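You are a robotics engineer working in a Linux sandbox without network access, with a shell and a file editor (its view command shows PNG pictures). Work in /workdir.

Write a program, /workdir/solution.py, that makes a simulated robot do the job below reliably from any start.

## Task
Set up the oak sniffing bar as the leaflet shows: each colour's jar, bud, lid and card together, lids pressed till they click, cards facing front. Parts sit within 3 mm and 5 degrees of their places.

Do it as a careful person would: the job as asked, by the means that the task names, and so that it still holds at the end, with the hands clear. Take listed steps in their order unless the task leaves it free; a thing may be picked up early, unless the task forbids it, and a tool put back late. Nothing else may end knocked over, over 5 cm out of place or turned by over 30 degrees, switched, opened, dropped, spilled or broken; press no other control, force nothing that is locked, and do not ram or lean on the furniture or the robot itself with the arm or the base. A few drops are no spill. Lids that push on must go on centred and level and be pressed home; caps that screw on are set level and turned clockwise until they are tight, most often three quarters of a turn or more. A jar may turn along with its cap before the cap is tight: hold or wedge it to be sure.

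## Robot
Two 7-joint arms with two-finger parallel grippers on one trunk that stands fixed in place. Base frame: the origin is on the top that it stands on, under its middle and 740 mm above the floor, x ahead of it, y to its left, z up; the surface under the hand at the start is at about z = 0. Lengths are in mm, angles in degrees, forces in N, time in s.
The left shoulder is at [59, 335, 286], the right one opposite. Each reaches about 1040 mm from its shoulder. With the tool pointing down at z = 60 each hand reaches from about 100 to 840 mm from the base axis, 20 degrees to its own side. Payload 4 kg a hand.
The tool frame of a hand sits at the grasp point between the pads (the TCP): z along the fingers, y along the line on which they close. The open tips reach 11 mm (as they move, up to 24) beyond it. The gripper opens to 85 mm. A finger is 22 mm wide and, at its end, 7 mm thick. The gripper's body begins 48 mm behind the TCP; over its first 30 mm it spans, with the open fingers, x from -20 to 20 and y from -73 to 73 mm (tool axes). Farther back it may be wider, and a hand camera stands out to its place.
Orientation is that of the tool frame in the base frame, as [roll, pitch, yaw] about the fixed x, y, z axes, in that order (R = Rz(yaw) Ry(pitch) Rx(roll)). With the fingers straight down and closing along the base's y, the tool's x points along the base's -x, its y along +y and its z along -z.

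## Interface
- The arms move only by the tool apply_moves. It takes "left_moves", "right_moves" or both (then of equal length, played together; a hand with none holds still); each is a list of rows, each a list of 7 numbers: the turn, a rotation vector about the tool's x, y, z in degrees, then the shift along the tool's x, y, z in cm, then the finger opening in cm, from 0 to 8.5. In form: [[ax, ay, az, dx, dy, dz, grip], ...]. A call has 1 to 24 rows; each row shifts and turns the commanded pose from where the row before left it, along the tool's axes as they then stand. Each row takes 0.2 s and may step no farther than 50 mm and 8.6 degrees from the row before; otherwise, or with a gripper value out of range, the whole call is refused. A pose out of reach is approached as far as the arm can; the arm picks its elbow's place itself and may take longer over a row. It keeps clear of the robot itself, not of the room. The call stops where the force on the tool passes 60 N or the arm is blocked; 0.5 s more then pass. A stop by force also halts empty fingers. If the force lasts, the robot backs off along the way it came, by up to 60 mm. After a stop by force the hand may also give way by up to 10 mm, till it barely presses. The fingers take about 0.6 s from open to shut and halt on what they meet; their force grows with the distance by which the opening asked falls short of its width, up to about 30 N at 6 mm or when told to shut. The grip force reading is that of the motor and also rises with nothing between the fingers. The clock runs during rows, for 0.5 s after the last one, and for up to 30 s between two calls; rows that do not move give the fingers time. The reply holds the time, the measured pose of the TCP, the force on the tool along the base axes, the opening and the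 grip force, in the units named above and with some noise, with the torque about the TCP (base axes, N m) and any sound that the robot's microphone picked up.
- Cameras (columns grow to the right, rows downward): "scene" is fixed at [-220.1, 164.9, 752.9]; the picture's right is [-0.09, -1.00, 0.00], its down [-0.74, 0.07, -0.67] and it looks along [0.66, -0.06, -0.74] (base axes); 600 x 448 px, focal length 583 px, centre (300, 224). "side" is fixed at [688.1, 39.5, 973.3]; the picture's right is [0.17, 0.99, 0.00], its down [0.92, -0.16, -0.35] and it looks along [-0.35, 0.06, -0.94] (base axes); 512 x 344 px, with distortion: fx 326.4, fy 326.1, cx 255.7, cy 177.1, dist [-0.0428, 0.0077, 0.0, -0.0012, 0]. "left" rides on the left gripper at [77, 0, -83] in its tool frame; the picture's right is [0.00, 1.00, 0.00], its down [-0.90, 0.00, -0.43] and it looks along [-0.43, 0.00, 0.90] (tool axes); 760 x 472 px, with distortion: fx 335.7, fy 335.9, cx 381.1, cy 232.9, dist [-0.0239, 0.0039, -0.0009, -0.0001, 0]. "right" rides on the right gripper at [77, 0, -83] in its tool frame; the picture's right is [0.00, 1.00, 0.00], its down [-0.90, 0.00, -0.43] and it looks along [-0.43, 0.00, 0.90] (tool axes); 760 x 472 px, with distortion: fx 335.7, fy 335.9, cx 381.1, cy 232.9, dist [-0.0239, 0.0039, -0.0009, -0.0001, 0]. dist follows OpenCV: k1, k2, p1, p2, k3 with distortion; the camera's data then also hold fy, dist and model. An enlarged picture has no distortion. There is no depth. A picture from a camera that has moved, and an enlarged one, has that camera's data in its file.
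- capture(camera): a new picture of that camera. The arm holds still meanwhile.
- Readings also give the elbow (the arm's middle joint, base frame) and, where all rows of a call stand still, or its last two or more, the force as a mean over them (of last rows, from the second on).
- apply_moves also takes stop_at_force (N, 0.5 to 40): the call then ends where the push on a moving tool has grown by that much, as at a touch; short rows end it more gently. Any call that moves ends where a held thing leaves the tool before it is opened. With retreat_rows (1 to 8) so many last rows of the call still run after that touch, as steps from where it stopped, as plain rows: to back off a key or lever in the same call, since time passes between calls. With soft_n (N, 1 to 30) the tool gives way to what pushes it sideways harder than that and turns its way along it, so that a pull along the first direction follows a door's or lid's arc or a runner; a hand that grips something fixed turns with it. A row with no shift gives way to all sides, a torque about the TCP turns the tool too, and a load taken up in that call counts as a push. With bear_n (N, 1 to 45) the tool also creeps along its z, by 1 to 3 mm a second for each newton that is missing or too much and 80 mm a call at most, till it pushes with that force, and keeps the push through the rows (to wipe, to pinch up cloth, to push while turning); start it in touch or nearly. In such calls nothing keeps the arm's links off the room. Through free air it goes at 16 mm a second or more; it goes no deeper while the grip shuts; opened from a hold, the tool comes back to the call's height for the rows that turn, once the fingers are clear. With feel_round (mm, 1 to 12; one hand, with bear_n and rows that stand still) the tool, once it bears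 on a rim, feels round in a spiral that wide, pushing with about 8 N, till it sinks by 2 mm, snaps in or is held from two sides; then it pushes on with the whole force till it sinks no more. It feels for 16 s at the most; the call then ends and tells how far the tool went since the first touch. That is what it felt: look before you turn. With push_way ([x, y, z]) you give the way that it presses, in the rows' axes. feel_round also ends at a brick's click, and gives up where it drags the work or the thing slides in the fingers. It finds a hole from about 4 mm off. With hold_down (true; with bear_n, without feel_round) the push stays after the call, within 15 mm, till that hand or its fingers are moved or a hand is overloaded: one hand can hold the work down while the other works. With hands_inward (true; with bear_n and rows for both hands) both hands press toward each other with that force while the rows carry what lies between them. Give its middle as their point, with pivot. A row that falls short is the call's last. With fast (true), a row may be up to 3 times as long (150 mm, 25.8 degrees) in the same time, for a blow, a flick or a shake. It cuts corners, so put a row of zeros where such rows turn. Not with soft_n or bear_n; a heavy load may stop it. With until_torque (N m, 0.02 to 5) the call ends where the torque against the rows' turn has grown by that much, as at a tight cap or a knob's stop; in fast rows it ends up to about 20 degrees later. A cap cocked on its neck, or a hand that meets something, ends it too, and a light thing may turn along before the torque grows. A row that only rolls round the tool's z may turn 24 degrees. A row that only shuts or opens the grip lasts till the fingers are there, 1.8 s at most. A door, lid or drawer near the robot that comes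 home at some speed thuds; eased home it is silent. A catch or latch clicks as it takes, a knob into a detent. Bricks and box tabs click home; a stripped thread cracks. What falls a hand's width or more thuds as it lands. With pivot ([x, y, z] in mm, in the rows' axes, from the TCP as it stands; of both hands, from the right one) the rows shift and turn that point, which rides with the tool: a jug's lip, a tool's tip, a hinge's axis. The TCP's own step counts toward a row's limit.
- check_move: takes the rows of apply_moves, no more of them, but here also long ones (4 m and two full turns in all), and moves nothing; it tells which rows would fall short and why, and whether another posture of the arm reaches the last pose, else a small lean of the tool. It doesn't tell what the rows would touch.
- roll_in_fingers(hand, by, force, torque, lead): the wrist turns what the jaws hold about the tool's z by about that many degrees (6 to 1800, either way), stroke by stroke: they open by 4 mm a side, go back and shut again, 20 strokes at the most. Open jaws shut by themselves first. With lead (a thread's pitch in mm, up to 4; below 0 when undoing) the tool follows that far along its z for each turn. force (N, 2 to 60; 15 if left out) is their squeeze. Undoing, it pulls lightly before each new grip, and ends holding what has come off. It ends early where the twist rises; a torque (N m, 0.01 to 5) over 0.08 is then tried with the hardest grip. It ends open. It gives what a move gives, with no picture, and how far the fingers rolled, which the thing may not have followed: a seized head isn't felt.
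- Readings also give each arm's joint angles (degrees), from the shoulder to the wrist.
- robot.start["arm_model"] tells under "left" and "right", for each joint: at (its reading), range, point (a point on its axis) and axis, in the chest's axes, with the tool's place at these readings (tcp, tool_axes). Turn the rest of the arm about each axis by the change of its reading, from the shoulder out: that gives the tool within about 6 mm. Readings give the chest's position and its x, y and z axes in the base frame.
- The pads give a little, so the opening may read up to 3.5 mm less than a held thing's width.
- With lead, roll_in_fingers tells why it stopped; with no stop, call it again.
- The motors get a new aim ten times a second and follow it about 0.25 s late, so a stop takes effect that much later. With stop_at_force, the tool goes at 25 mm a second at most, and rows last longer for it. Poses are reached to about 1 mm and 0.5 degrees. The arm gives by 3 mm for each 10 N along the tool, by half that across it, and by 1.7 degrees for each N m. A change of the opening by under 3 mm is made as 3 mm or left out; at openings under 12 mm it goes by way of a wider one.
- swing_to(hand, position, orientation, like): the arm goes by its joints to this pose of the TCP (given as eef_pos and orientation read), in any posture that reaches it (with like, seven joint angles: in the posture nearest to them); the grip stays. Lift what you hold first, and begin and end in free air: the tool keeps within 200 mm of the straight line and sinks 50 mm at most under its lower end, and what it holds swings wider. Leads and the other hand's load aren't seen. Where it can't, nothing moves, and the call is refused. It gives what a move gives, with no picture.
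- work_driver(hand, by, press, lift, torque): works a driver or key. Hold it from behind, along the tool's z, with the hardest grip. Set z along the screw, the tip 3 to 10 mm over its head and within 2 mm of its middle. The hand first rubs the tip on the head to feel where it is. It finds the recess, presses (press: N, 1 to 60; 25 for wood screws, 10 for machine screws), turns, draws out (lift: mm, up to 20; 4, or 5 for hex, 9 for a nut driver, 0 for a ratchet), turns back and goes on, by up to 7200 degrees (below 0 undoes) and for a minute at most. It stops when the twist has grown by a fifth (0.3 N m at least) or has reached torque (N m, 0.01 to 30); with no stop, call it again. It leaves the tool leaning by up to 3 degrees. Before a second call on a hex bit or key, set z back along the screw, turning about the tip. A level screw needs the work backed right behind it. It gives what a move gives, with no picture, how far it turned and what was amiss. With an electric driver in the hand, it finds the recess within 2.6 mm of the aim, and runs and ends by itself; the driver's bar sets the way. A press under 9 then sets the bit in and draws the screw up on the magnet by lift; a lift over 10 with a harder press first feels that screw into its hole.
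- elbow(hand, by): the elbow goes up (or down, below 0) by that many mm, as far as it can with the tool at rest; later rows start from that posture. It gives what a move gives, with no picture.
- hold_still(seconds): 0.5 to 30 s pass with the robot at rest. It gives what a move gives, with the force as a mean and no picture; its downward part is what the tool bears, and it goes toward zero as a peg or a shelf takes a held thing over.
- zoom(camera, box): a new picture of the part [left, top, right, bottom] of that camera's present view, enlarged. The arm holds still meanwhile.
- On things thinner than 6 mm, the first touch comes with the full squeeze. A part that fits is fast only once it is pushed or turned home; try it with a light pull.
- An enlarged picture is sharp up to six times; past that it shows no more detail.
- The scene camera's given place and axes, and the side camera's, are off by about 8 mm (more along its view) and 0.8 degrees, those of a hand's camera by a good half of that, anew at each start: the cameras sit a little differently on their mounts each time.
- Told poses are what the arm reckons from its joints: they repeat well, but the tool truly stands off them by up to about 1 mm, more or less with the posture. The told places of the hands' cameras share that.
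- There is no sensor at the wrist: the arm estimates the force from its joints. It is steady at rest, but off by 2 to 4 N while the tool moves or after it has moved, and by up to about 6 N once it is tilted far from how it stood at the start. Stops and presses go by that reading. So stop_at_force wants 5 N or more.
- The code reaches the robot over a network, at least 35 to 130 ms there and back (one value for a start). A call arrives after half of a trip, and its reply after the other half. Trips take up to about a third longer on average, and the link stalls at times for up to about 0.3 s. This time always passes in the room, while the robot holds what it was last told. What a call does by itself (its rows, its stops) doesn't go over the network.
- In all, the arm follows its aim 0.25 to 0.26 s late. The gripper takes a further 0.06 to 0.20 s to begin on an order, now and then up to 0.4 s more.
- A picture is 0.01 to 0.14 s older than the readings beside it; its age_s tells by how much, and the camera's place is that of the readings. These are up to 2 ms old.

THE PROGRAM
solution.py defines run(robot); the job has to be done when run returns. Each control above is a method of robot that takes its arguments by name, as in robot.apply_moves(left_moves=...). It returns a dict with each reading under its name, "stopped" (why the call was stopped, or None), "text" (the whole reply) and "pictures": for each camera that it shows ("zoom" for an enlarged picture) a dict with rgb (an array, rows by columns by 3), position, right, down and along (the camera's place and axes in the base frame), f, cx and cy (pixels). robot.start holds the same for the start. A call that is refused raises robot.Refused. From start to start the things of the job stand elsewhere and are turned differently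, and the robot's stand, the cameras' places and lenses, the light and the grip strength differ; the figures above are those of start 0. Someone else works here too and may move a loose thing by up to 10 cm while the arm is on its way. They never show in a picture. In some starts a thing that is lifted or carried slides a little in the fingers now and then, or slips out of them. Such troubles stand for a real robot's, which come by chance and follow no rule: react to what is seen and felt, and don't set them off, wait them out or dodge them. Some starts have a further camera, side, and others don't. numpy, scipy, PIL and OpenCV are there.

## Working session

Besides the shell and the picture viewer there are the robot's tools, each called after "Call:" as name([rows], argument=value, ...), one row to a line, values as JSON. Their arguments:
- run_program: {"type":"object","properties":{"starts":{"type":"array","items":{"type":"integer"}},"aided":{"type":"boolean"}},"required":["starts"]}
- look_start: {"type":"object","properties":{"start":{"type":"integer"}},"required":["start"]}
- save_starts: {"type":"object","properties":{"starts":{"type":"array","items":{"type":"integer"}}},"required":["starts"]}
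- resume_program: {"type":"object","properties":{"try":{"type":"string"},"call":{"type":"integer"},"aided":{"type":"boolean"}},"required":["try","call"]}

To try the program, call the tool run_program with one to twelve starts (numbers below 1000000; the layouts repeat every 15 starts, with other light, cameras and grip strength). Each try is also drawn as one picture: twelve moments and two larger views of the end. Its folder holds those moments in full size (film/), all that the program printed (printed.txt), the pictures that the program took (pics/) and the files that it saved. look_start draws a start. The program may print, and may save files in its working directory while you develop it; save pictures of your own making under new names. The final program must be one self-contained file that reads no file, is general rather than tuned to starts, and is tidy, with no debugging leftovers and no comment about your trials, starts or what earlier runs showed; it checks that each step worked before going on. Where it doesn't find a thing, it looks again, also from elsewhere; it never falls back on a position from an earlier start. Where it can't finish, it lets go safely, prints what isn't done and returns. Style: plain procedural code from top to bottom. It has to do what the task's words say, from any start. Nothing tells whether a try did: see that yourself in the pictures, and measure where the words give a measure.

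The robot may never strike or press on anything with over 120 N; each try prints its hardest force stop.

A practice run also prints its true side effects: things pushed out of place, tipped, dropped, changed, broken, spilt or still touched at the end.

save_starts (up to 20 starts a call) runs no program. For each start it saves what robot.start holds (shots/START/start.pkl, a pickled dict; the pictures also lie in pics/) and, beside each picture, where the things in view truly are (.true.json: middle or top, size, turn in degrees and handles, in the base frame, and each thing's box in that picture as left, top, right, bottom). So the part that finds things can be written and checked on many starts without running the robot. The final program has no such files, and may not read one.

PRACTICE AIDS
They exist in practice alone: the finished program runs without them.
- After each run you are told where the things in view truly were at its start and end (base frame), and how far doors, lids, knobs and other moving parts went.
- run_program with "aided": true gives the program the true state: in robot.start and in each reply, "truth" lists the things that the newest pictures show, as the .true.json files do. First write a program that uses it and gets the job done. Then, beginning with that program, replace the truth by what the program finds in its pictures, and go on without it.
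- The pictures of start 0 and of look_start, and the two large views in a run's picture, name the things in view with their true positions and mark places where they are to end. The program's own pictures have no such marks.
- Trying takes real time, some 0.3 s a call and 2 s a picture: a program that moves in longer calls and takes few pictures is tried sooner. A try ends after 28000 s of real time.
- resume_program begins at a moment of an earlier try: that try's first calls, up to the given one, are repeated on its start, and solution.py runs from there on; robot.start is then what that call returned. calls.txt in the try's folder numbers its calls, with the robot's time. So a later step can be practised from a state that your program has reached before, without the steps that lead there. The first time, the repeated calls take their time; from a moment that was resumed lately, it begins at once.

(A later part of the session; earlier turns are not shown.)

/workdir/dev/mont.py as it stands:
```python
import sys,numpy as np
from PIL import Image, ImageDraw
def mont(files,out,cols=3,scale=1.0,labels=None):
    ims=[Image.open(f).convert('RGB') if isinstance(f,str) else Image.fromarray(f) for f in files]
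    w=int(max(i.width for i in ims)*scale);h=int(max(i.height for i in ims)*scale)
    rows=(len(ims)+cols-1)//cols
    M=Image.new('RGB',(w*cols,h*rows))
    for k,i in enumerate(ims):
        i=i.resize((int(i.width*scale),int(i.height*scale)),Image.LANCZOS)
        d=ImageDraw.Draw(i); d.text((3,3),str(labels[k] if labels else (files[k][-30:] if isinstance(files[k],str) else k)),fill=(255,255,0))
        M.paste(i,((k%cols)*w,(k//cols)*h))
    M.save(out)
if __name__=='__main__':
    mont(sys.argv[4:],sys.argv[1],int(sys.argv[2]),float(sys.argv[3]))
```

View /workdir/dev/m1.png

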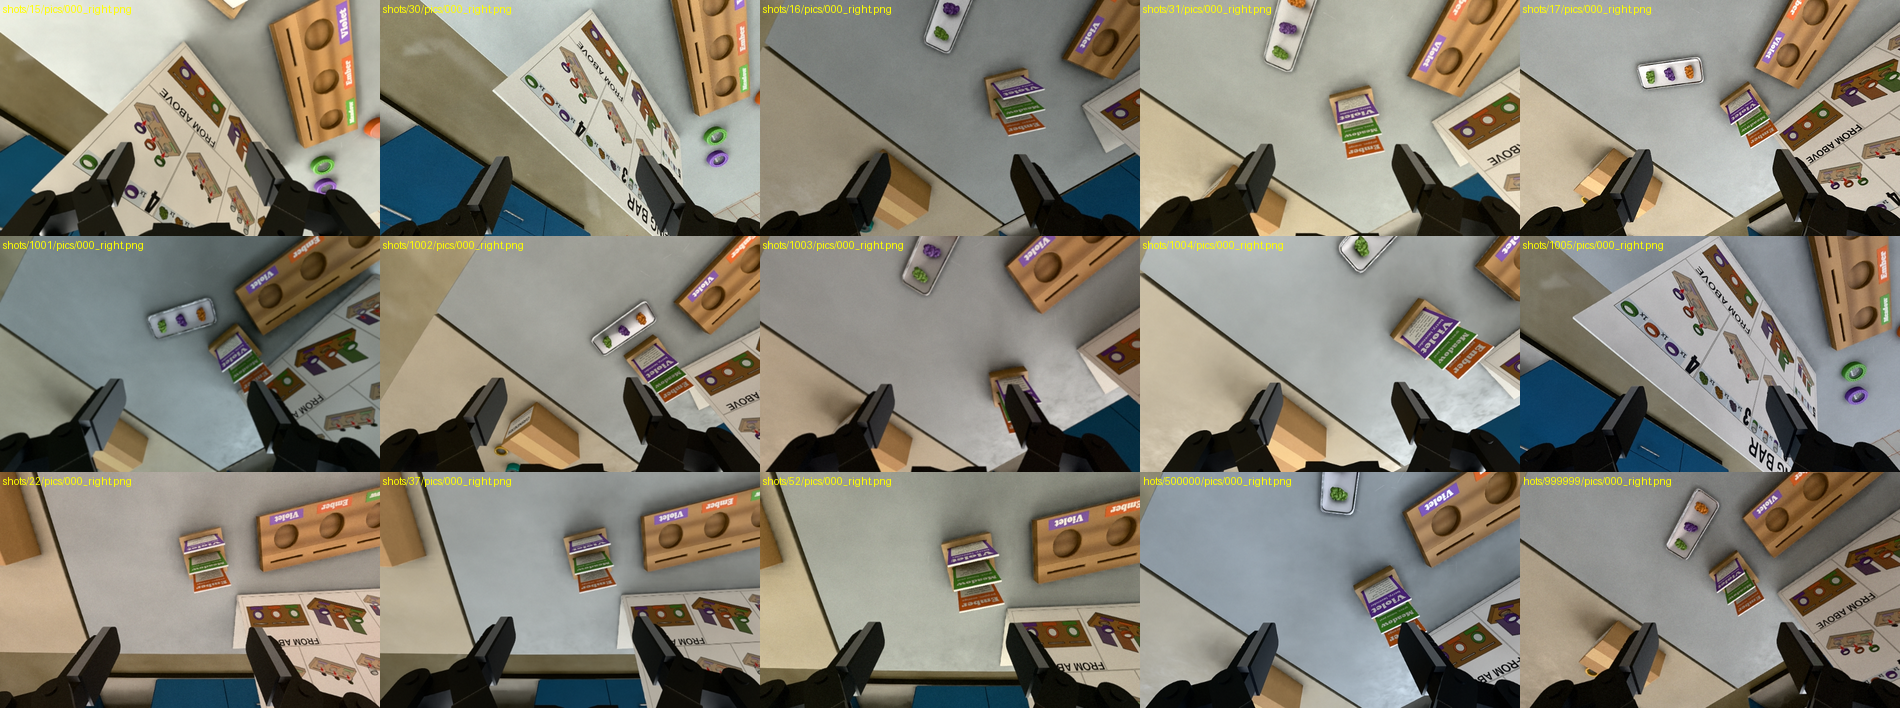

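```bash
cd /workdir; cat > dev/base0.py <<'E'
import numpy as np, pickle, time, cv2
from scipy.spatial.transform import Rotation
from scipy.optimize import least_squares
np.set_printoptions(suppress=True,precision=2,linewidth=200)
S={}
DOWN=np.diag([-1.,1.,-1.])
def turn(v): return Rotation.from_rotvec(np.asarray(v,float),degrees=True).as_matrix()
def turn_of(R): return Rotation.from_matrix(R).as_rotvec(degrees=True)
def wrap(a): return (a+180)%360-180
def axes_of(w): return turn([w[4],w[5],0])@turn([0,0,w[3]])@DOWN
def tool(h,r=None):
    r=r or S['last']
    return np.array(r[h+'_eef_pos'],float),Rotation.from_euler('xyz',r[h+'_orientation'],degrees=True).as_matrix()
def where(h):
    p,R=tool(h)
    ax=np.cross([0,0,-1.],R[:,2]); s=np.linalg.norm(ax)
    lean=ax/max(s,1e-9)*np.degrees(np.arctan2(s,-R[2,2]))
    M=turn(-lean)@R@DOWN
    return np.array([*p,np.degrees(np.arctan2(M[1,0],M[0,0])),lean[0],lean[1]])
def call(name,**a):
    r=getattr(S['robot'],name)(**a)
    if 'left_eef_pos' in r: S['last']=r
    return r
def rows_through(w,points,grip,step=45.,dturn=8.):
    rows=[]
    for t in points:
        t=np.array(list(t)+[0]*(6-len(t)),float)
        n=max(1,int(np.ceil(max(np.linalg.norm(t[:3]-w[:3])/step,np.linalg.norm(t[3:]-w[3:])/dturn))))
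        for k in range(n):
            a=w+(t-w)*k/n; b=w+(t-w)*(k+1)/n
            R=axes_of(a)
            rows.append([*turn_of(R.T@axes_of(b)),*(R.T@(b[:3]-a[:3])/10),grip/10])
        w=t
    return [[float(x) for x in r] for r in rows]
def move(h,points,grip=None,step=45.,**opt):
    if grip is not None: S[h+'_grip']=grip
    w=where(h)
    y=S.get(h+'_yaw',w[3]); w[3]=y+wrap(w[3]-y)
    rows=rows_through(w,points,S[h+'_grip'],step)
    for i in range(0,len(rows),24):
        r=call('apply_moves',**{h+'_moves':rows[i:i+24]},**opt)
        if r['stopped']: print('STOP',r['stopped']); break
    S[h+'_yaw']=points[-1][3]
    return r
def grip(h,g,n=1,**opt):
    S[h+'_grip']=g
    return call('apply_moves',**{h+'_moves':[[0,0,0,0,0,0,g/10]]*n},**opt)
def joints(h): return np.array(S['last'][h+'_joint angles'])
def fk(h,q):
    m=S['arm'][h]
    R=np.eye(3); t=np.zeros(3); P=[];A=[]
    for p,a,d in zip(m['point'],m['axis'],q-np.array(m['at'])):
        p=np.array(p);a=np.array(a)/np.linalg.norm(a)
        P.append(R@p+t);A.append(R@a)
        Q=turn(a*d); t=t+R@(p-Q@p); R=R@Q
    c=np.array(S['chest'])
    return R@np.array(m['tcp'])+t+c,R@np.array(m['tool_axes']).T,np.array(P)+c,np.array(A)
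def ik(h,w,q0):
    Rt=axes_of(w)
    def res(q):
        p,R,P,A=fk(h,q)
        return np.r_[p-w[:3],5*turn_of(R@Rt.T),0.05*(q[2]-q0[2])]
    return least_squares(res,np.array(q0,float)).x
def init(robot):
    S.update(robot=robot,last=robot.start,left_grip=85,right_grip=85)
    if 'arm_model' in robot.start: S.update(arm=robot.start['arm_model'],chest=robot.start['chest position'])
def show(h,tag=''):
    r=S['last']; print(tag,h,where(h),'q',joints(h),'elb',r[h+'_elbow'],'F',r[h+'_ft_force'],'gap',r[h+'_finger_gap'],r[h+'_finger_force'],'t',r['clock'])
def swing(h,w,like):
    w=np.array(list(w)+[0]*(6-len(w)),float)
    q=ik(h,w,like)
    r=call('swing_to',hand=h,position=[float(x) for x in w[:3]],orientation=[float(x) for x in Rotation.from_matrix(axes_of(w)).as_euler('xyz',degrees=True)],like=[float(x) for x in q])
    S[h+'_yaw']=w[3]
    return q
LOG=[]
def shot(cam,box=None,tag=''):
    r=call('capture',camera=cam) if box is None else call('zoom',camera=cam,box=[int(round(b)) for b in box])
    p=dict(r['pictures'][cam if box is None else 'zoom'])
    p['cam']=cam;p['tag']=tag;p['box']=box;p['keys']=list(r)
    if cam in('left','right'): p['tool']=tool(cam); p['q']=joints(cam); p['gap']=S['last'][cam+'_finger_gap']
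    p['truth']=r.get('truth')
    LOG.append(p)
    return p
E
cat > dev/e1.py <<'E'
def run(robot):
    init(robot)
    for h in('left','right'):
        w=where(h); move(h,[[w[0],w[1],430,w[3]]]); show(h,'up')
    for h,s in(('left',1),('right',-1)):
        try:
            q=swing(h,[400,s*330,430,180],[0,10,0,70,0,100,0]); print('ik',q); show(h,'swing')
        except robot.Refused as e: print(e)
    for h,s in(('left',1),('right',-1)):
        for w in ([380,s*150,400,180-s*30],[380,s*150,400,180-s*120],[380,s*150,400,180-s*180],[380,s*150,400,180+s*60],[380,s*150,400,180+s*120],[300,0,200,180-s*50],[150,-s*50,200,180-s*70],[300,0,200,180-s*50],[300,0,400,180-s*50],[400,s*330,430,180]):
            move(h,[w]); show(h,str(w)); p,R,P,A=fk(h,joints(h)); print('    fk err',p-tool(h)[0],turn_of(R@tool(h)[1].T))
    p=shot('left'); print(p['keys'])
    print(S['last']['text'])
E
cat dev/base0.py dev/e1.py > solution.py
```

```text
(no output)
```

Call:
run_program(starts=[11])

```text
start 11: the program ran to its end; ended at 78 s after 27 calls; force stops 0; side effects: none; picture: runs/006_start11/film.png
truly, at the start (base frame, mm): oak jar bar middle [350.0, -74.0, 14.0], turned -51.0 degrees; green sniffing jar middle [78.0, 55.0, 26.0], turned -20.0 degrees; green bud middle [479.0, -392.0, 14.0], turned 8.0 degrees; green name card middle [539.0, -210.0, 63.0], turned -46.0 degrees; orange sniffing jar middle [199.0, 56.0, 26.0], turned -47.0 degrees; orange bud middle [449.0, -300.0, 14.0], turned 22.0 degrees; orange name card middle [566.0, -183.0, 63.0], turned -46.0 degrees; purple sniffing jar middle [107.0, -86.0, 26.0], turned -36.0 degrees; purple bud middle [464.0, -346.0, 14.0], turned 36.0 degrees; purple name card middle [511.0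, -237.0, 63.0], turned -46.0 degrees; green lens lid middle [295.0, 169.0, 8.0], turned -64.0 degrees; orange lens lid middle [126.0, 166.0, 8.0], turned -46.0 degrees; purple lens lid middle [201.0, 246.0, 8.0], turned -23.0 degrees; leaflet middle [576.0, 22.0, 133.0], turned -38.0 degrees; sample tray middle [463.0, -346.0, 4.0], turned -72.0 degrees; card holder middle [538.0, -211.0, 13.0], turned -46.0 degrees
truly, at the end (base frame, mm): oak jar bar middle [350.0, -74.0, 14.0], turned -51.0 degrees; green sniffing jar middle [78.0, 55.0, 26.0], turned -20.0 degrees; green bud middle [479.0, -392.0, 14.0], turned 8.0 degrees; green name card middle [539.0, -210.0, 63.0], turned -46.0 degrees; orange sniffing jar middle [199.0, 56.0, 26.0], turned -47.0 degrees; orange bud middle [449.0, -300.0, 14.0], turned 22.0 degrees; orange name card middle [566.0, -183.0, 63.0], turned -46.0 degrees; purple sniffing jar middle [107.0, -86.0, 26.0], turned -36.0 degrees; purple bud middle [464.0, -346.0, 14.0], turned 36.0 degrees; purple name card middle [511.0, -237.0, 63.0], turned -46.0 degrees; green lens lid middle [295.0, 169.0, 8.0], turned -64.0 degrees; orange lens lid middle [126.0, 166.0, 8.0], turned -46.0 degrees; purple lens lid middle [201.0, 246.0, 8.0], turned -23.0 degrees; sample tray middle [463.0, -346.0, 4.0], turned -72.0 degrees
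1 0.1 t 56.2
    fk err [ 0.66 -0.06  0.24] [ 0.   -0.1   0.03]
[380, -150, 400, 120] right [ 379.6  -150.    399.8   119.7     0.19   -0.12] q [ 24.7   7.2  -5.2  81.7   0.5  90.9 -90. ] elb [110.0, -313.0, 702.9] F [0.3, 0.5, -0.1] gap 85.1 0.0 t 63.6
    fk err [0.19 0.52 0.26] [0.06 0.   0.15]
[380, -150, 400, 60] right [ 379.3  -150.    399.9    60.      0.04   -0.14] q [  28.8    7.1   -0.5   81.8    0.1   91.  -149.2] elb [108.1, -309.9, 702.9] F [0.6, -0.5, -0.1] gap 85.1 0.0 t 65.8
    fk err [ 0.4   0.09 -0.05] [-0.02  0.03  0.09]
[300, 0, 200, 230] right [ 299.5    -1.8   198.9  -129.5    -0.14   -0.01] q [ 30.3  23.6 -32.2 102.4  14.6  58.3 -17.6] elb [205.9, -252.1, 672.7] F [1.1, 2.2, 0.4] gap 85.1 0.1 t 70.9
    fk err [ 0.54 -0.02 -0.21] [-0.02  0.02  0.01]
[150, 50, 200, 250] right [ 149.4    50.5   200.3  -110.1    -0.09    0.03] q [ 47.8  23.  -39.  104.8  16.7  58.1 -23.6] elb [172.8, -215.1, 675.0] F [0.9, 0.3, 0.4] gap 85.1 0.0 t 72.5
    fk err [-0.08  0.88  0.21] [0.07 0.08 0.02]
[300, 0, 200, 230] right [ 301.     -0.1   199.5  -130.      0.12    0.29] q [ 30.9  23.6 -31.  101.9  13.7  58.4 -17.1] elb [205.0, -250.0, 673.0] F [-0.5, 0.7, -0.6] gap 85.1 0.0 t 74.1
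    fk err [0.92 0.08 0.01] [-0.06 -0.03 -0.07]
[300, 0, 400, 230] right [ 298.7     0.1   401.2  -130.      0.09   -0.21] q [ 30.7  15.3 -32.6  73.8   8.4  93.  -12. ] elb [155.9, -280.2, 693.0] F [0.6, 1.5, -1.7] gap 85.1 0.0 t 75.7
    fk err [ 0.76 -0.13  0.2 ] [-0.02 -0.07 -0.1 ]
[400, -330, 430, 180] right [ 399.3 -329.6  430.1  179.9   -0.1    0.2] q [-4.9  4.  -5.4 79.8  0.5 96.4 -0.4] elb [88.0, -338.1, 706.0] F [-1.0, 0.1, 0.7] gap 85.1 0.1 t 78.1
    fk err [0.5  0.31 0.04] [-0.02 -0.02  0.13]
['stopped', 'text', 'taken', 'pictures']
clock: 78.1
left_eef_pos: [399.3, 329.7, 430.6]
left_orientation: [-179.8, 0.0, 0.1]
left_ft_force: [0.3, 2.4, -0.6]
left_moment: [-0.52, 0.0, 0.0]
left_finger_gap: 85.1
left_finger_force: 0.1
left_joint angles: [-5.4, 3.8, -6.0, 79.9, 0.6, 96.3, -0.5]
left_elbow: [87.0, 338.2, 706.2]
right_eef_pos: [399.3, -329.6, 430.1]
right_orientation: [179.9, 0.2, -0.1]
right_ft_force: [-1.0, 0.1, 0.7]
right_moment: [-0.02, -0.23, 0.1]
right_finger_gap: 85.1
right_finger_force: 0.1
right_joint angles: [-4.9, 4.0, -5.4, 79.8, 0.5, 96.4, -0.4]
right_elbow: [88.0, -338.1, 706.0]
right joints allow a turn about the tool's z of: [170.0, -170.0]
chest position: [0.1, 0.1, 285.7]
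chest axes: [[1.0, -0.0001, 0.0], [0.0001, 1.0, 0.0], [0.0, 0.0, 1.0]]
```

```bash
cd /workdir; grep -v "fk err" runs/006_start11/printed.txt | head -20 | cut -c1-200; cat runs/006_start11/calls.txt | head -8
```

```text
up left [444.8 114.6 431.1  -0.   -0.1  -0.1] q [ 10.1  20.8 -31.7  61.   10.9 100.7 142. ] elb [204.9, 310.1, 679.9] F [0.3, -0.5, -2.2] gap 85.1 0.0 t 1.2
up right [ 453.3 -298.6  430.7    0.     0.1   -0.1] q [133.1 -34.1  82.7  72.7  35.9 108.2 140.9] elb [226.1, -491.0, 637.9] F [-0.4, 0.3, 0.0] gap 85.1 0.0 t 2.5
ik [-0.21  3.72 -0.   80.09 -0.01 96.18  0.2 ]
swing left [ 400.   330.6  430.  -179.9   -0.     0.2] q [ 0.3  3.8  0.6 80.   0.  96.3  0.2] elb [88.0, 334.9, 705.8] F [0.7, 0.6, -1.1] gap 85.1 0.0 t 10.4
ik [-0.24  3.72  0.   80.1   0.   96.18  0.24]
swing right [ 399.9 -330.5  429.9 -180.    -0.1    0.1] q [ 1.9  3.7  2.3 80.1  0.  96.3  0.4] elb [87.9, -334.1, 706.0] F [0.1, 1.9, 1.6] gap 85.1 0.1 t 18.3
[380, 150, 400, 150] left [378.9  149.1  400.3  150.     0.09  -0.05] q [ 17.4   7.7 -14.3  81.3   2.   91.2  -1.5] elb [113.9, 319.0, 703.0] F [1.5, 1.9, -0.4] gap 85.1 0.1 t 20.1
[380, 150, 400, 60] left [380.8  150.7  400.1   59.5   -0.38  -0.24] q [  9.9   8.1 -22.6  81.3   3.   90.8  88.2] elb [117.1, 325.8, 703.1] F [0.0, 1.7, -3.1] gap 85.1 0.0 t 23.1
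[380, 150, 400, 0] left [381.1 149.7 399.6   0.3   0.3   0.3] q [  5.4   9.5 -29.2  80.4   4.7  91.8 145.6] elb [127.1, 330.1, 700.9] F [1.6, 0.2, -1.7] gap 85.1 0.0 t 25.4
[380, 150, 400, 240] left [ 380.3   149.5   399.9  -119.7    -0.09    0.05] q [ 24.2   7.5  -5.8  81.4   0.6  91.2 -90.2] elb [112.0, 312.9, 702.9] F [1.8, 0.4, -1.4] gap 85.1 0.1 t 32.7
[380, 150, 400, 300] left [379.8  150.6  399.9  -60.3   -0.04  -0.14] q [  28.3    7.1   -1.    81.9    0.2   90.9 -149. ] elb [108.0, 309.9, 702.9] F [-1.1, 2.3, -0.7] gap 85.1 0.0 t 35.0
[300, 0, 200, 130] left [299.8    0.4  199.5  129.8    0.44   0.1 ] q [ 31.7  23.6 -30.6 101.9  13.9  58.8 -17.4] elb [204.0, 249.0, 673.0] F [-0.2, 0.7, -0.7] gap 85.1 0.1 t 40.0
[150, -50, 200, 110] left [150.3  -51.   199.6  110.3   -0.15  -0.16] q [ 48.8  22.6 -37.5 105.1  16.3  57.5 -23.3] elb [169.0, 215.8, 675.9] F [2.2, 0.8, -2.3] gap 85.1 0.0 t 41.6
[300, 0, 200, 130] left [300.4    0.   199.8  130.    -0.26   0.31] q [ 30.5  23.6 -31.6 102.1  13.8  58.3 -17.3] elb [206.2, 251.9, 673.2] F [1.7, 0.0, 0.4] gap 85.1 0.1 t 43.7
[300, 0, 400, 130] left [299.2   -0.4  400.6  130.    -0.08  -0.06] q [ 30.3  15.5 -33.2  73.8   8.4  93.  -12. ] elb [157.0, 280.9, 692.2] F [0.3, 1.9, -1.0] gap 85.1 0.0 t 45.4
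[400, 330, 430, 180] left [ 399.8  331.5  431.5 -180.     0.1   -0.1] q [-5.7  3.9 -5.8 79.7  0.5 96.3 -0.1] elb [87.0, 338.2, 706.2] F [0.6, 1.8, -0.7] gap 85.1 0.1 t 47.6
[380, -150, 400, 210] right [ 381.1  -150.3   400.4  -150.3     0.27   -0.07] q [ 18.5   7.7 -12.4  81.3   1.5  91.1  -1.1] elb [114.1, -317.7, 702.9] F [0.9, 0.3, 1.1] gap 85.1 0.1 t 50.0
[380, -150, 400, 300] right [ 379.4  -149.    400.4   -60.1    -0.17   -0.1 ] q [ 11.8   8.3 -21.1  81.    3.1  91.3  87.2] elb [118.0, -323.9, 703.1] F [-0.3, -0.1, 0.2] gap 85.1 0.0 t 53.8
[380, -150, 400, 360] right [ 379.5 -149.9  399.7    0.4    0.1    0.3] q [  6.3   8.9 -27.5  80.8   3.9  91.4 147. ] elb [123.0, -329.0, 702.1] F [-0.6, -0.4, 0.1] gap 85.1 0.1 t 56.2
[380, -150, 400, 120] right [ 379.6  -150.    399.8   119.7     0.19   -0.12] q [ 24.7   7.2  -5.2  81.7   0.5  90.9 -90. ] elb [110.0, -313.0, 702.9] F [0.3, 0.5, -0.1] gap 85.1 0.0 t 63.6
1 1.2 s apply_moves
2 2.5 s apply_moves
3 10.4 s swing_to
4 18.3 s swing_to
5 20.1 s apply_moves
6 23.1 s apply_moves
7 25.4 s apply_moves
8 30.9 s apply_moves
```

```bash
cd /workdir; cat > dev/e2.py <<'E'
def zoom_on(h,P,r,tag):
    p,R=tool(h); s=S['robot'].start['pictures'][h]; p0,R0=tool(h,S['robot'].start)
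    M=R0.T@np.array([s['right'],s['down'],s['along']]).T; c=R0.T@(s['position']-p0)
    d=(R@M).T@(np.array(P)-(p+R@c)); u=s['cx']+s['f']*d[0]/d[2]; v=s['cy']+s['f']*d[1]/d[2]; k=r*s['f']/d[2]
    return shot(h,[max(0,u-1.6*k),max(0,v-k),min(760,u+1.6*k),min(472,v+k)],tag)
def run(robot):
    init(robot)
    T={t['name']:t for t in robot.start['truth']}
    for h in('left','right'):
        w=where(h); move(h,[[w[0],w[1],430,w[3]]])
    for h,s in(('left',1),('right',-1)):
        swing(h,[400,s*330,430,180],[0,10,0,70,0,100,0])
    b=np.array(T['oak jar bar']['centre'])
    for h,s in(('left',1),('right',-1)):
        move(h,[[260,s*170,430,180-s*10]]); shot(h,tag='survey')
        move(h,[[450,s*170,430,180-s*180]]); shot(h,tag='survey')
        az=np.degrees(np.arctan2(b[1]-s*330,b[0]-60))
        for k,d in enumerate((-120,-30,60,150)):
            y=180+az+s*d
            move(h,([[b[0],b[1],430,y]] if k==0 else [])+[[b[0],b[1],200,y]]); shot(h,tag='bar'); zoom_on(h,[b[0],b[1],27],75,'barzoom')
        move(h,[[b[0],b[1],110,180+az]]); shot(h,tag='bar'); zoom_on(h,[b[0],b[1],27],55,'barzoom')
        if h=='right':
            show(h)
            for d in ([0,0,0],[0,0,0],[.3,0,0],[.3,0,0],[.3,0,0],[.3,0,0],[-.3,0,0],[-.3,0,0],[-.3,0,0],[-.3,0,0],[0,.5,0],[0,.5,0],[0,.5,0],[0,-.5,0],[0,-.5,0],[0,-.5,0],[0,0,-5],[0,0,5],[0,0,5],[0,0,5]):
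                p0,R0=tool(h)
                call('apply_moves',right_moves=[[0,0,0,d[0]/10,d[1]/10,d[2]/10,8.5]])
                p1,R1=tool(h); print(d,R0.T@(p1-p0),turn_of(R0.T@R1),S['last']['right_ft_force'])
        move(h,[[b[0],b[1],430,180+az],[400,s*330,430,180]])
    pickle.dump(LOG,open('log.pkl','wb'))
E
cat dev/base0.py dev/e2.py > solution.py
```

```text
(no output)
```

Call:
run_program(starts=[11], aided=true)

```text
start 11: the program ran to its end; ended at 96 s after 64 calls; force stops 0; side effects: none; picture: runs/007_start11/film.png
truly, at the start (base frame, mm): oak jar bar middle [350.0, -74.0, 14.0], turned -51.0 degrees; green sniffing jar middle [78.0, 55.0, 26.0], turned -20.0 degrees; green bud middle [479.0, -392.0, 14.0], turned 8.0 degrees; green name card middle [539.0, -210.0, 63.0], turned -46.0 degrees; orange sniffing jar middle [199.0, 56.0, 26.0], turned -47.0 degrees; orange bud middle [449.0, -300.0, 14.0], turned 22.0 degrees; orange name card middle [566.0, -183.0, 63.0], turned -46.0 degrees; purple sniffing jar middle [107.0, -86.0, 26.0], turned -36.0 degrees; purple bud middle [464.0, -346.0, 14.0], turned 36.0 degrees; purple name card middle [511.0, -237.0, 63.0], turned -46.0 degrees; green lens lid middle [295.0, 169.0, 8.0], turned -64.0 degrees; orange lens lid middle [126.0, 166.0, 8.0], turned -46.0 degrees; purple lens lid middle [201.0, 246.0, 8.0], turned -23.0 degrees; leaflet middle [576.0, 22.0, 133.0], turned -38.0 degrees; sample tray middle [463.0, -346.0, 4.0], turned -72.0 degrees; card holder middle [538.0, -211.0, 13.0], turned -46.0 degrees
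truly, at the end (base frame, mm): oak jar bar middle [350.0, -74.0, 14.0], turned -51.0 degrees; green sniffing jar middle [78.0, 55.0, 26.0], turned -20.0 degrees; green bud middle [479.0, -392.0, 14.0], turned 8.0 degrees; green name card middle [539.0, -210.0, 63.0], turned -46.0 degrees; orange sniffing jar middle [199.0, 56.0, 26.0], turned -47.0 degrees; orange bud middle [449.0, -300.0, 14.0], turned 22.0 degrees; orange name card middle [566.0, -183.0, 63.0], turned -46.0 degrees; purple sniffing jar middle [107.0, -86.0, 26.0], turned -36.0 degrees; purple bud middle [464.0, -346.0, 14.0], turned 36.0 degrees; purple name card middle [511.0, -237.0, 63.0], turned -46.0 degrees; green lens lid middle [295.0, 169.0, 8.0], turned -64.0 degrees; orange lens lid middle [126.0, 166.0, 8.0], turned -46.0 degrees; purple lens lid middle [201.0, 246.0, 8.0], turned -23.0 degrees; sample tray middle [463.0, -346.0, 4.0], turned -72.0 degrees
 right [ 349.3   -74.6   110.9  -138.6    -0.02   -0.28] q [ 37.6  26.4  -5.1 114.4   3.9  39.2  -3.8] elb [210.9, -221.0, 662.8] F [0.1, 0.3, 0.3] gap 85.1 0.0 t 74.6
[0, 0, 0] [ 0.4  -0.31  0.3 ] [-0.1  0.  -0. ] [0.2, -0.3, -0.5]
[0, 0, 0] [ 0.   0.  -0.1] [0. 0. 0.] [0.2, -0.5, -0.5]
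[0.3, 0, 0] [0.48 0.82 0.21] [0. 0. 0.] [-0.5, 0.4, -0.8]
[0.3, 0, 0] [-0.08 -0.07  0.1 ] [0. 0. 0.] [-0.5, 0.2, -0.8]
[0.3, 0, 0] [ 0.07 -0.07 -0.1 ] [0. 0. 0.] [-0.5, 0.2, -0.8]
[0.3, 0, 0] [ 1.02 -0.7  -0.1 ] [0. 0. 0.] [-0.1, 0.5, -0.6]
[-0.3, 0, 0] [-0.13  0.15  0.1 ] [0. 0. 0.] [0.1, 0.5, -0.6]
[-0.3, 0, 0] [-1.09  0.78  0.1 ] [0. 0. 0.] [-0.2, -0.6, 0.0]
[-0.3, 0, 0] [ 0.13 -0.15 -0.1 ] [0. 0. 0.] [-0.2, -0.7, 0.1]
[-0.3, 0, 0] [0. 0. 0.] [0. 0. 0.] [-0.3, -0.7, -0.1]
[0, 0.5, 0] [0. 0. 0.] [0. 0. 0.] [-0.3, -0.7, 0.1]
[0, 0.5, 0] [-0.87  0.83 -0.1 ] [0. 0. 0.] [-0.6, -0.6, 0.8]
[0, 0.5, 0] [ 0.07 -0.08 -0.  ] [0. 0. 0.] [-0.7, -0.6, 0.9]
[0, -0.5, 0] [0.3  0.26 0.1 ] [0. 0. 0.] [-1.2, 0.4, -0.2]
[0, -0.5, 0] [ 0.14 -0.01 -0.2 ] [0. 0. 0.] [-1.4, 0.3, -0.3]
[0, -0.5, 0] [ 0.12 -1.5   0.09] [0. 0. 0.] [-0.5, 0.3, -0.9]
[0, 0, -5] [-0.43 -0.37 -5.3 ] [0. 0. 0.] [0.8, 1.8, 0.8]
[0, 0, 5] [0.35 0.16 5.8 ] [-0.  -0.1 -0. ] [0.7, 1.1, 0.6]
[0, 0, 5] [-0.67  0.73  4.2 ] [0. 0. 0.] [0.4, 1.4, 0.9]
[0, 0, 5] [ 0.8  -0.65  5.2 ] [0.  0.1 0. ] [-0.2, -0.6, 0.8]
```

```bash
cd /workdir; python3 - <<'E'
import pickle,sys
sys.path.insert(0,'dev')
from mont import mont
L=pickle.load(open('runs/007_start11/log.pkl','rb'))
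print([(p['cam'],p['tag']) for p in L], L[0].keys())
mont([p['rgb'] for p in L if p['tag']=='survey'],'dev/m1.png',2,1)
mont([p['rgb'] for p in L[:12] if p['tag']=='barzoom']+[L[10]['rgb']],'dev/m2.png',2,1)
E
```

```text
[('left', 'survey'), ('left', 'survey'), ('left', 'bar'), ('left', 'barzoom'), ('left', 'bar'), ('left', 'barzoom'), ('left', 'bar'), ('left', 'barzoom'), ('left', 'bar'), ('left', 'barzoom'), ('left', 'bar'), ('left', 'barzoom'), ('right', 'survey'), ('right', 'survey'), ('right', 'bar'), ('right', 'barzoom'), ('right', 'bar'), ('right', 'barzoom'), ('right', 'bar'), ('right', 'barzoom'), ('right', 'bar'), ('right', 'barzoom'), ('right', 'bar'), ('right', 'barzoom')] dict_keys(['position', 'right', 'down', 'along', 'f', 'cx', 'cy', 'fy', 'dist', 'model', 'age_s', 'rgb', 'cam', 'tag', 'box', 'keys', 'tool', 'q', 'gap', 'truth'])
```

View /workdir/dev/m1.png

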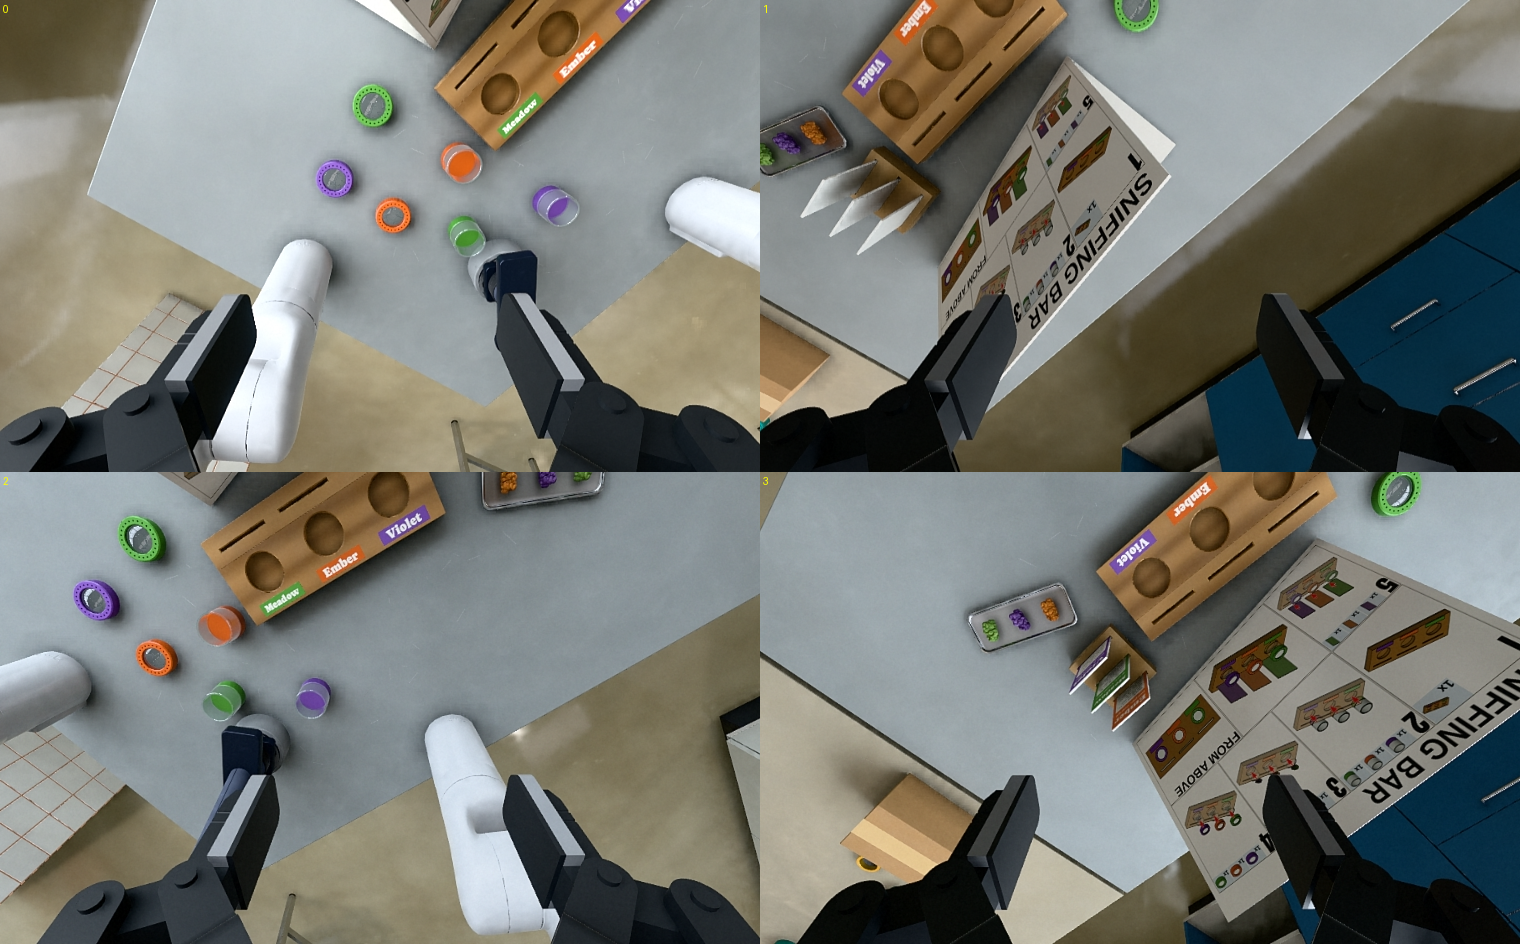

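View /workdir/dev/m2.png

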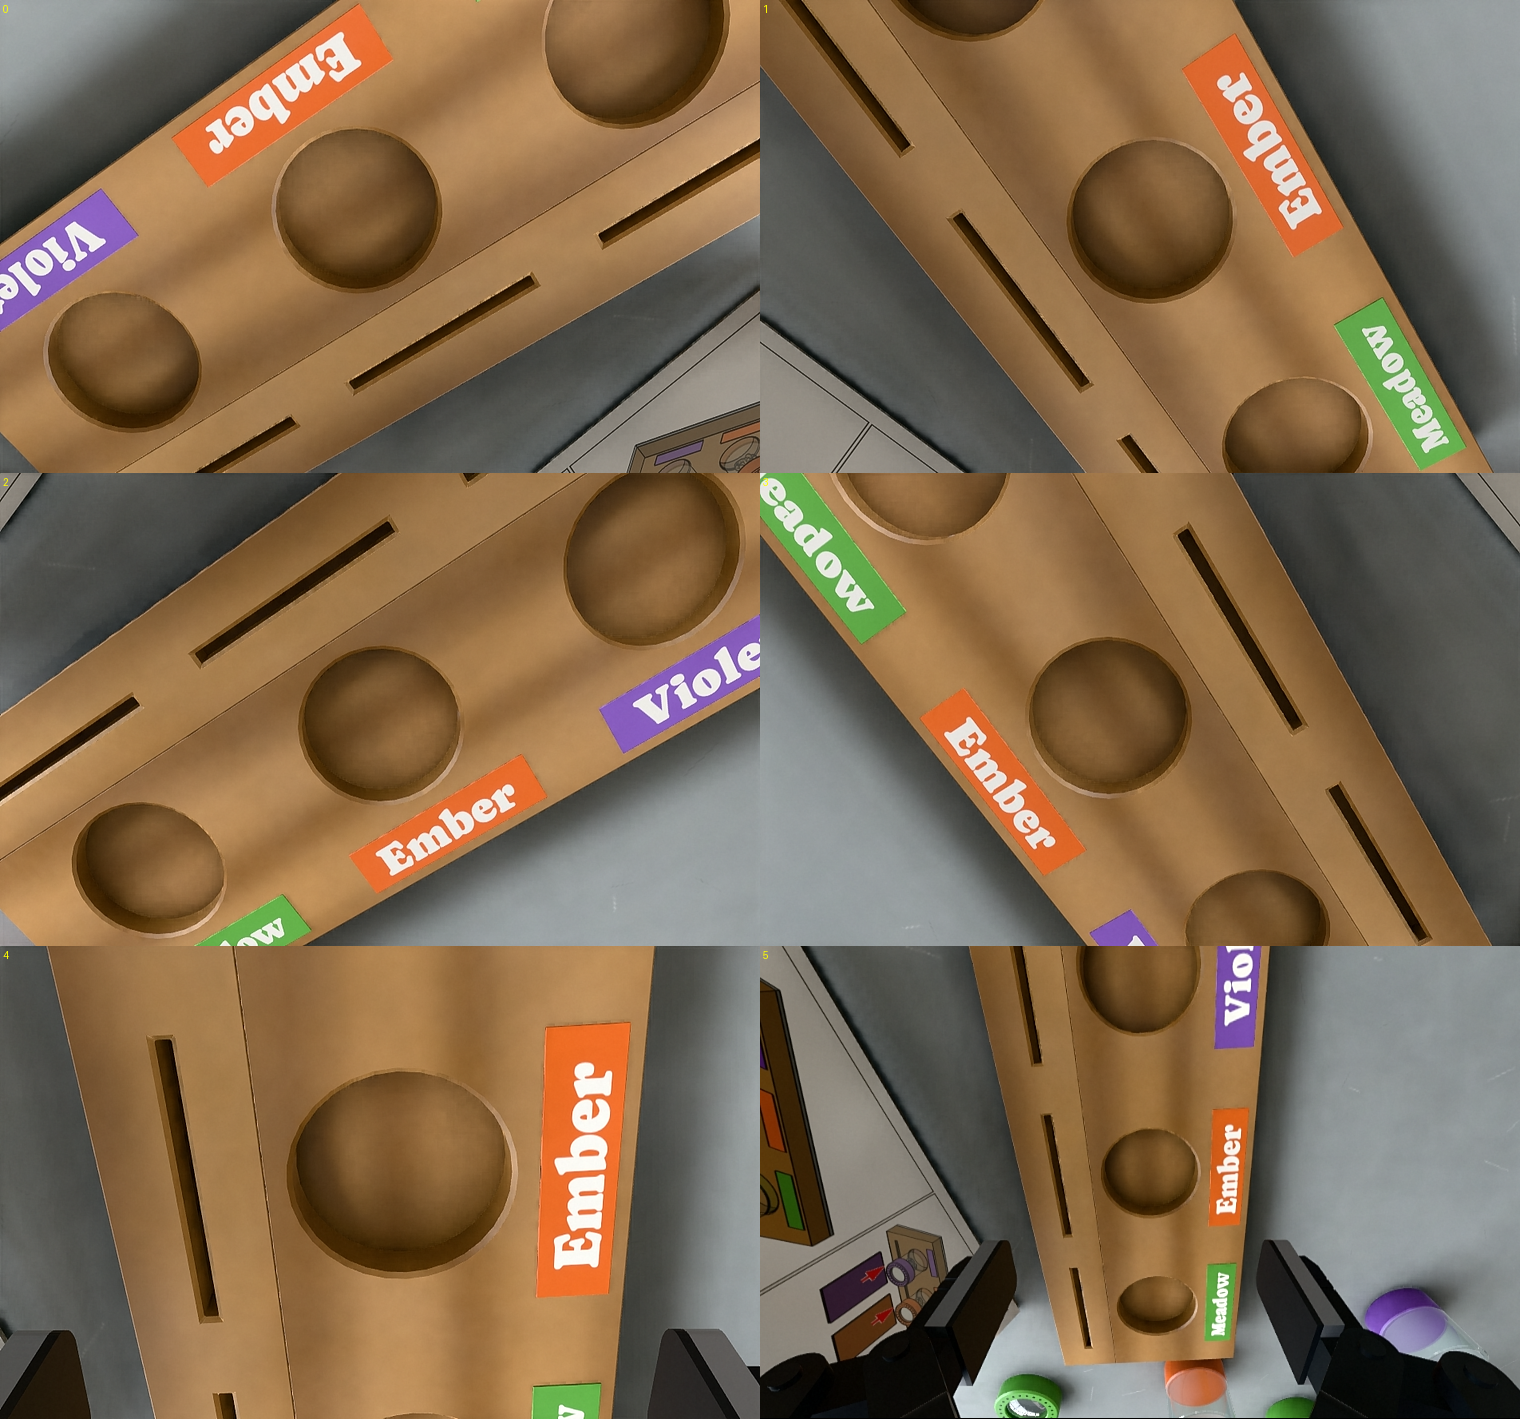

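```bash
cd /workdir; cat > dev/cam.py <<'E'
import numpy as np, cv2, pickle
from scipy.spatial.transform import Rotation
from scipy.optimize import least_squares
np.set_printoptions(suppress=True,precision=2,linewidth=200)
def turn(v): return Rotation.from_rotvec(np.asarray(v,float),degrees=True).as_matrix()
def prep(p,off=0.5):
    rgb=p['rgb']; K=np.array([[p['f'],0,p['cx']-off],[0,p.get('fy',p['f']),p['cy']-off],[0,0,1]])
    if 'dist' in p: rgb=cv2.undistort(rgb,K,np.array(p['dist']))
    M=np.array([p['right'],p['down'],p['along']]).T; u,_,v=np.linalg.svd(M)
    return dict(rgb=rgb,K=K,R=u@v,p=np.array(p['position']),cam=p.get('cam'))
def cpose(v,m): return v['p']+v['R']@m[:3], v['R']@turn(m[3:])
def proj(v,m,P):
    p,R=cpose(v,m); d=(np.asarray(P,float)-p)@R@v['K'].T; return d[...,:2]/d[...,2:]
def onz(v,m,uv,z):
    p,R=cpose(v,m); d=np.c_[uv,np.ones(len(uv))]@np.linalg.inv(v['K']).T@R.T
    return p+d*((z-p[2])/d[:,2])[:,None]
def rect(v,m,o,ex,ey,W,H,s):
    a,b=np.meshgrid((np.arange(W*s)+.5)/s-W/2,(np.arange(H*s)+.5)/s-H/2)
    uv=proj(v,m,np.array(o)+a[...,None]*ex-b[...,None]*ey).astype(np.float32)
    return cv2.remap(v['rgb'],uv[...,0],uv[...,1],cv2.INTER_CUBIC)
def sift_cal(V,centre,z=27,rad=150):
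    sift=cv2.SIFT_create(); F=[]
    for v in V:
        k,d=sift.detectAndCompute(cv2.cvtColor(v['rgb'],cv2.COLOR_RGB2GRAY),None); F.append((np.array([q.pt for q in k])-0.25,d))
    M=[];m0=np.zeros(6)
    for i in range(len(V)):
        for j in range(i):
            mm=[a for a,b in cv2.BFMatcher().knnMatch(F[i][1],F[j][1],2) if a.distance<.7*b.distance]
            if not mm: continue
            a=F[i][0][[q.queryIdx for q in mm]];b=F[j][0][[q.trainIdx for q in mm]]
            A=onz(V[i],m0,a,z);B=onz(V[j],m0,b,z)
            ok=(np.linalg.norm(A-B,axis=1)<20)&(np.linalg.norm(A[:,:2]-centre[:2],axis=1)<rad)
            if ok.any(): M.append((i,j,a[ok],b[ok]))
    f=lambda m:np.concatenate([(onz(V[i],m,a,z)-onz(V[j],m,b,z))[:,:2].ravel() for i,j,a,b in M])
    r=least_squares(f,m0,loss='cauchy',f_scale=2); r=least_squares(f,r.x,loss='cauchy',f_scale=.3)
    print(len(r.fun),np.median(abs(r.fun)),r.x); return r.x
E
python3 - <<'E'
import sys; sys.path.insert(0,'dev')
from cam import *
from PIL import Image
L=pickle.load(open('runs/007_start11/log.pkl','rb'))
out=[]
for h in('left','right'):
    P=[p for p in L if p['cam']==h and p['tag'].startswith('bar')]
    V=[prep(p) for p in P]
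    c=np.array([350,-74,27.]); m=sift_cal(V,c)
    a=np.radians(-51); ex=np.array([np.cos(a),np.sin(a),0]); ey=np.array([-np.sin(a),np.cos(a),0])
    if h=='left':
        I=[rect(V[k],m,c,ex,ey,320,140,5) for k in (2,9)]
        im=np.vstack(I).copy()
        for x in range(-150,151,50): cv2.line(im,(int(800+x*5),0),(int(800+x*5),20),(255,255,0))
        Image.fromarray(im).save('dev/m1.png')
E
```

```text
3698 0.11869412512603361 [-8.76  1.1   3.26  0.19  3.5  -6.89]
3548 0.13747880475222019 [-5.26 -4.35 -4.76  0.14  0.45 -0.58]
```

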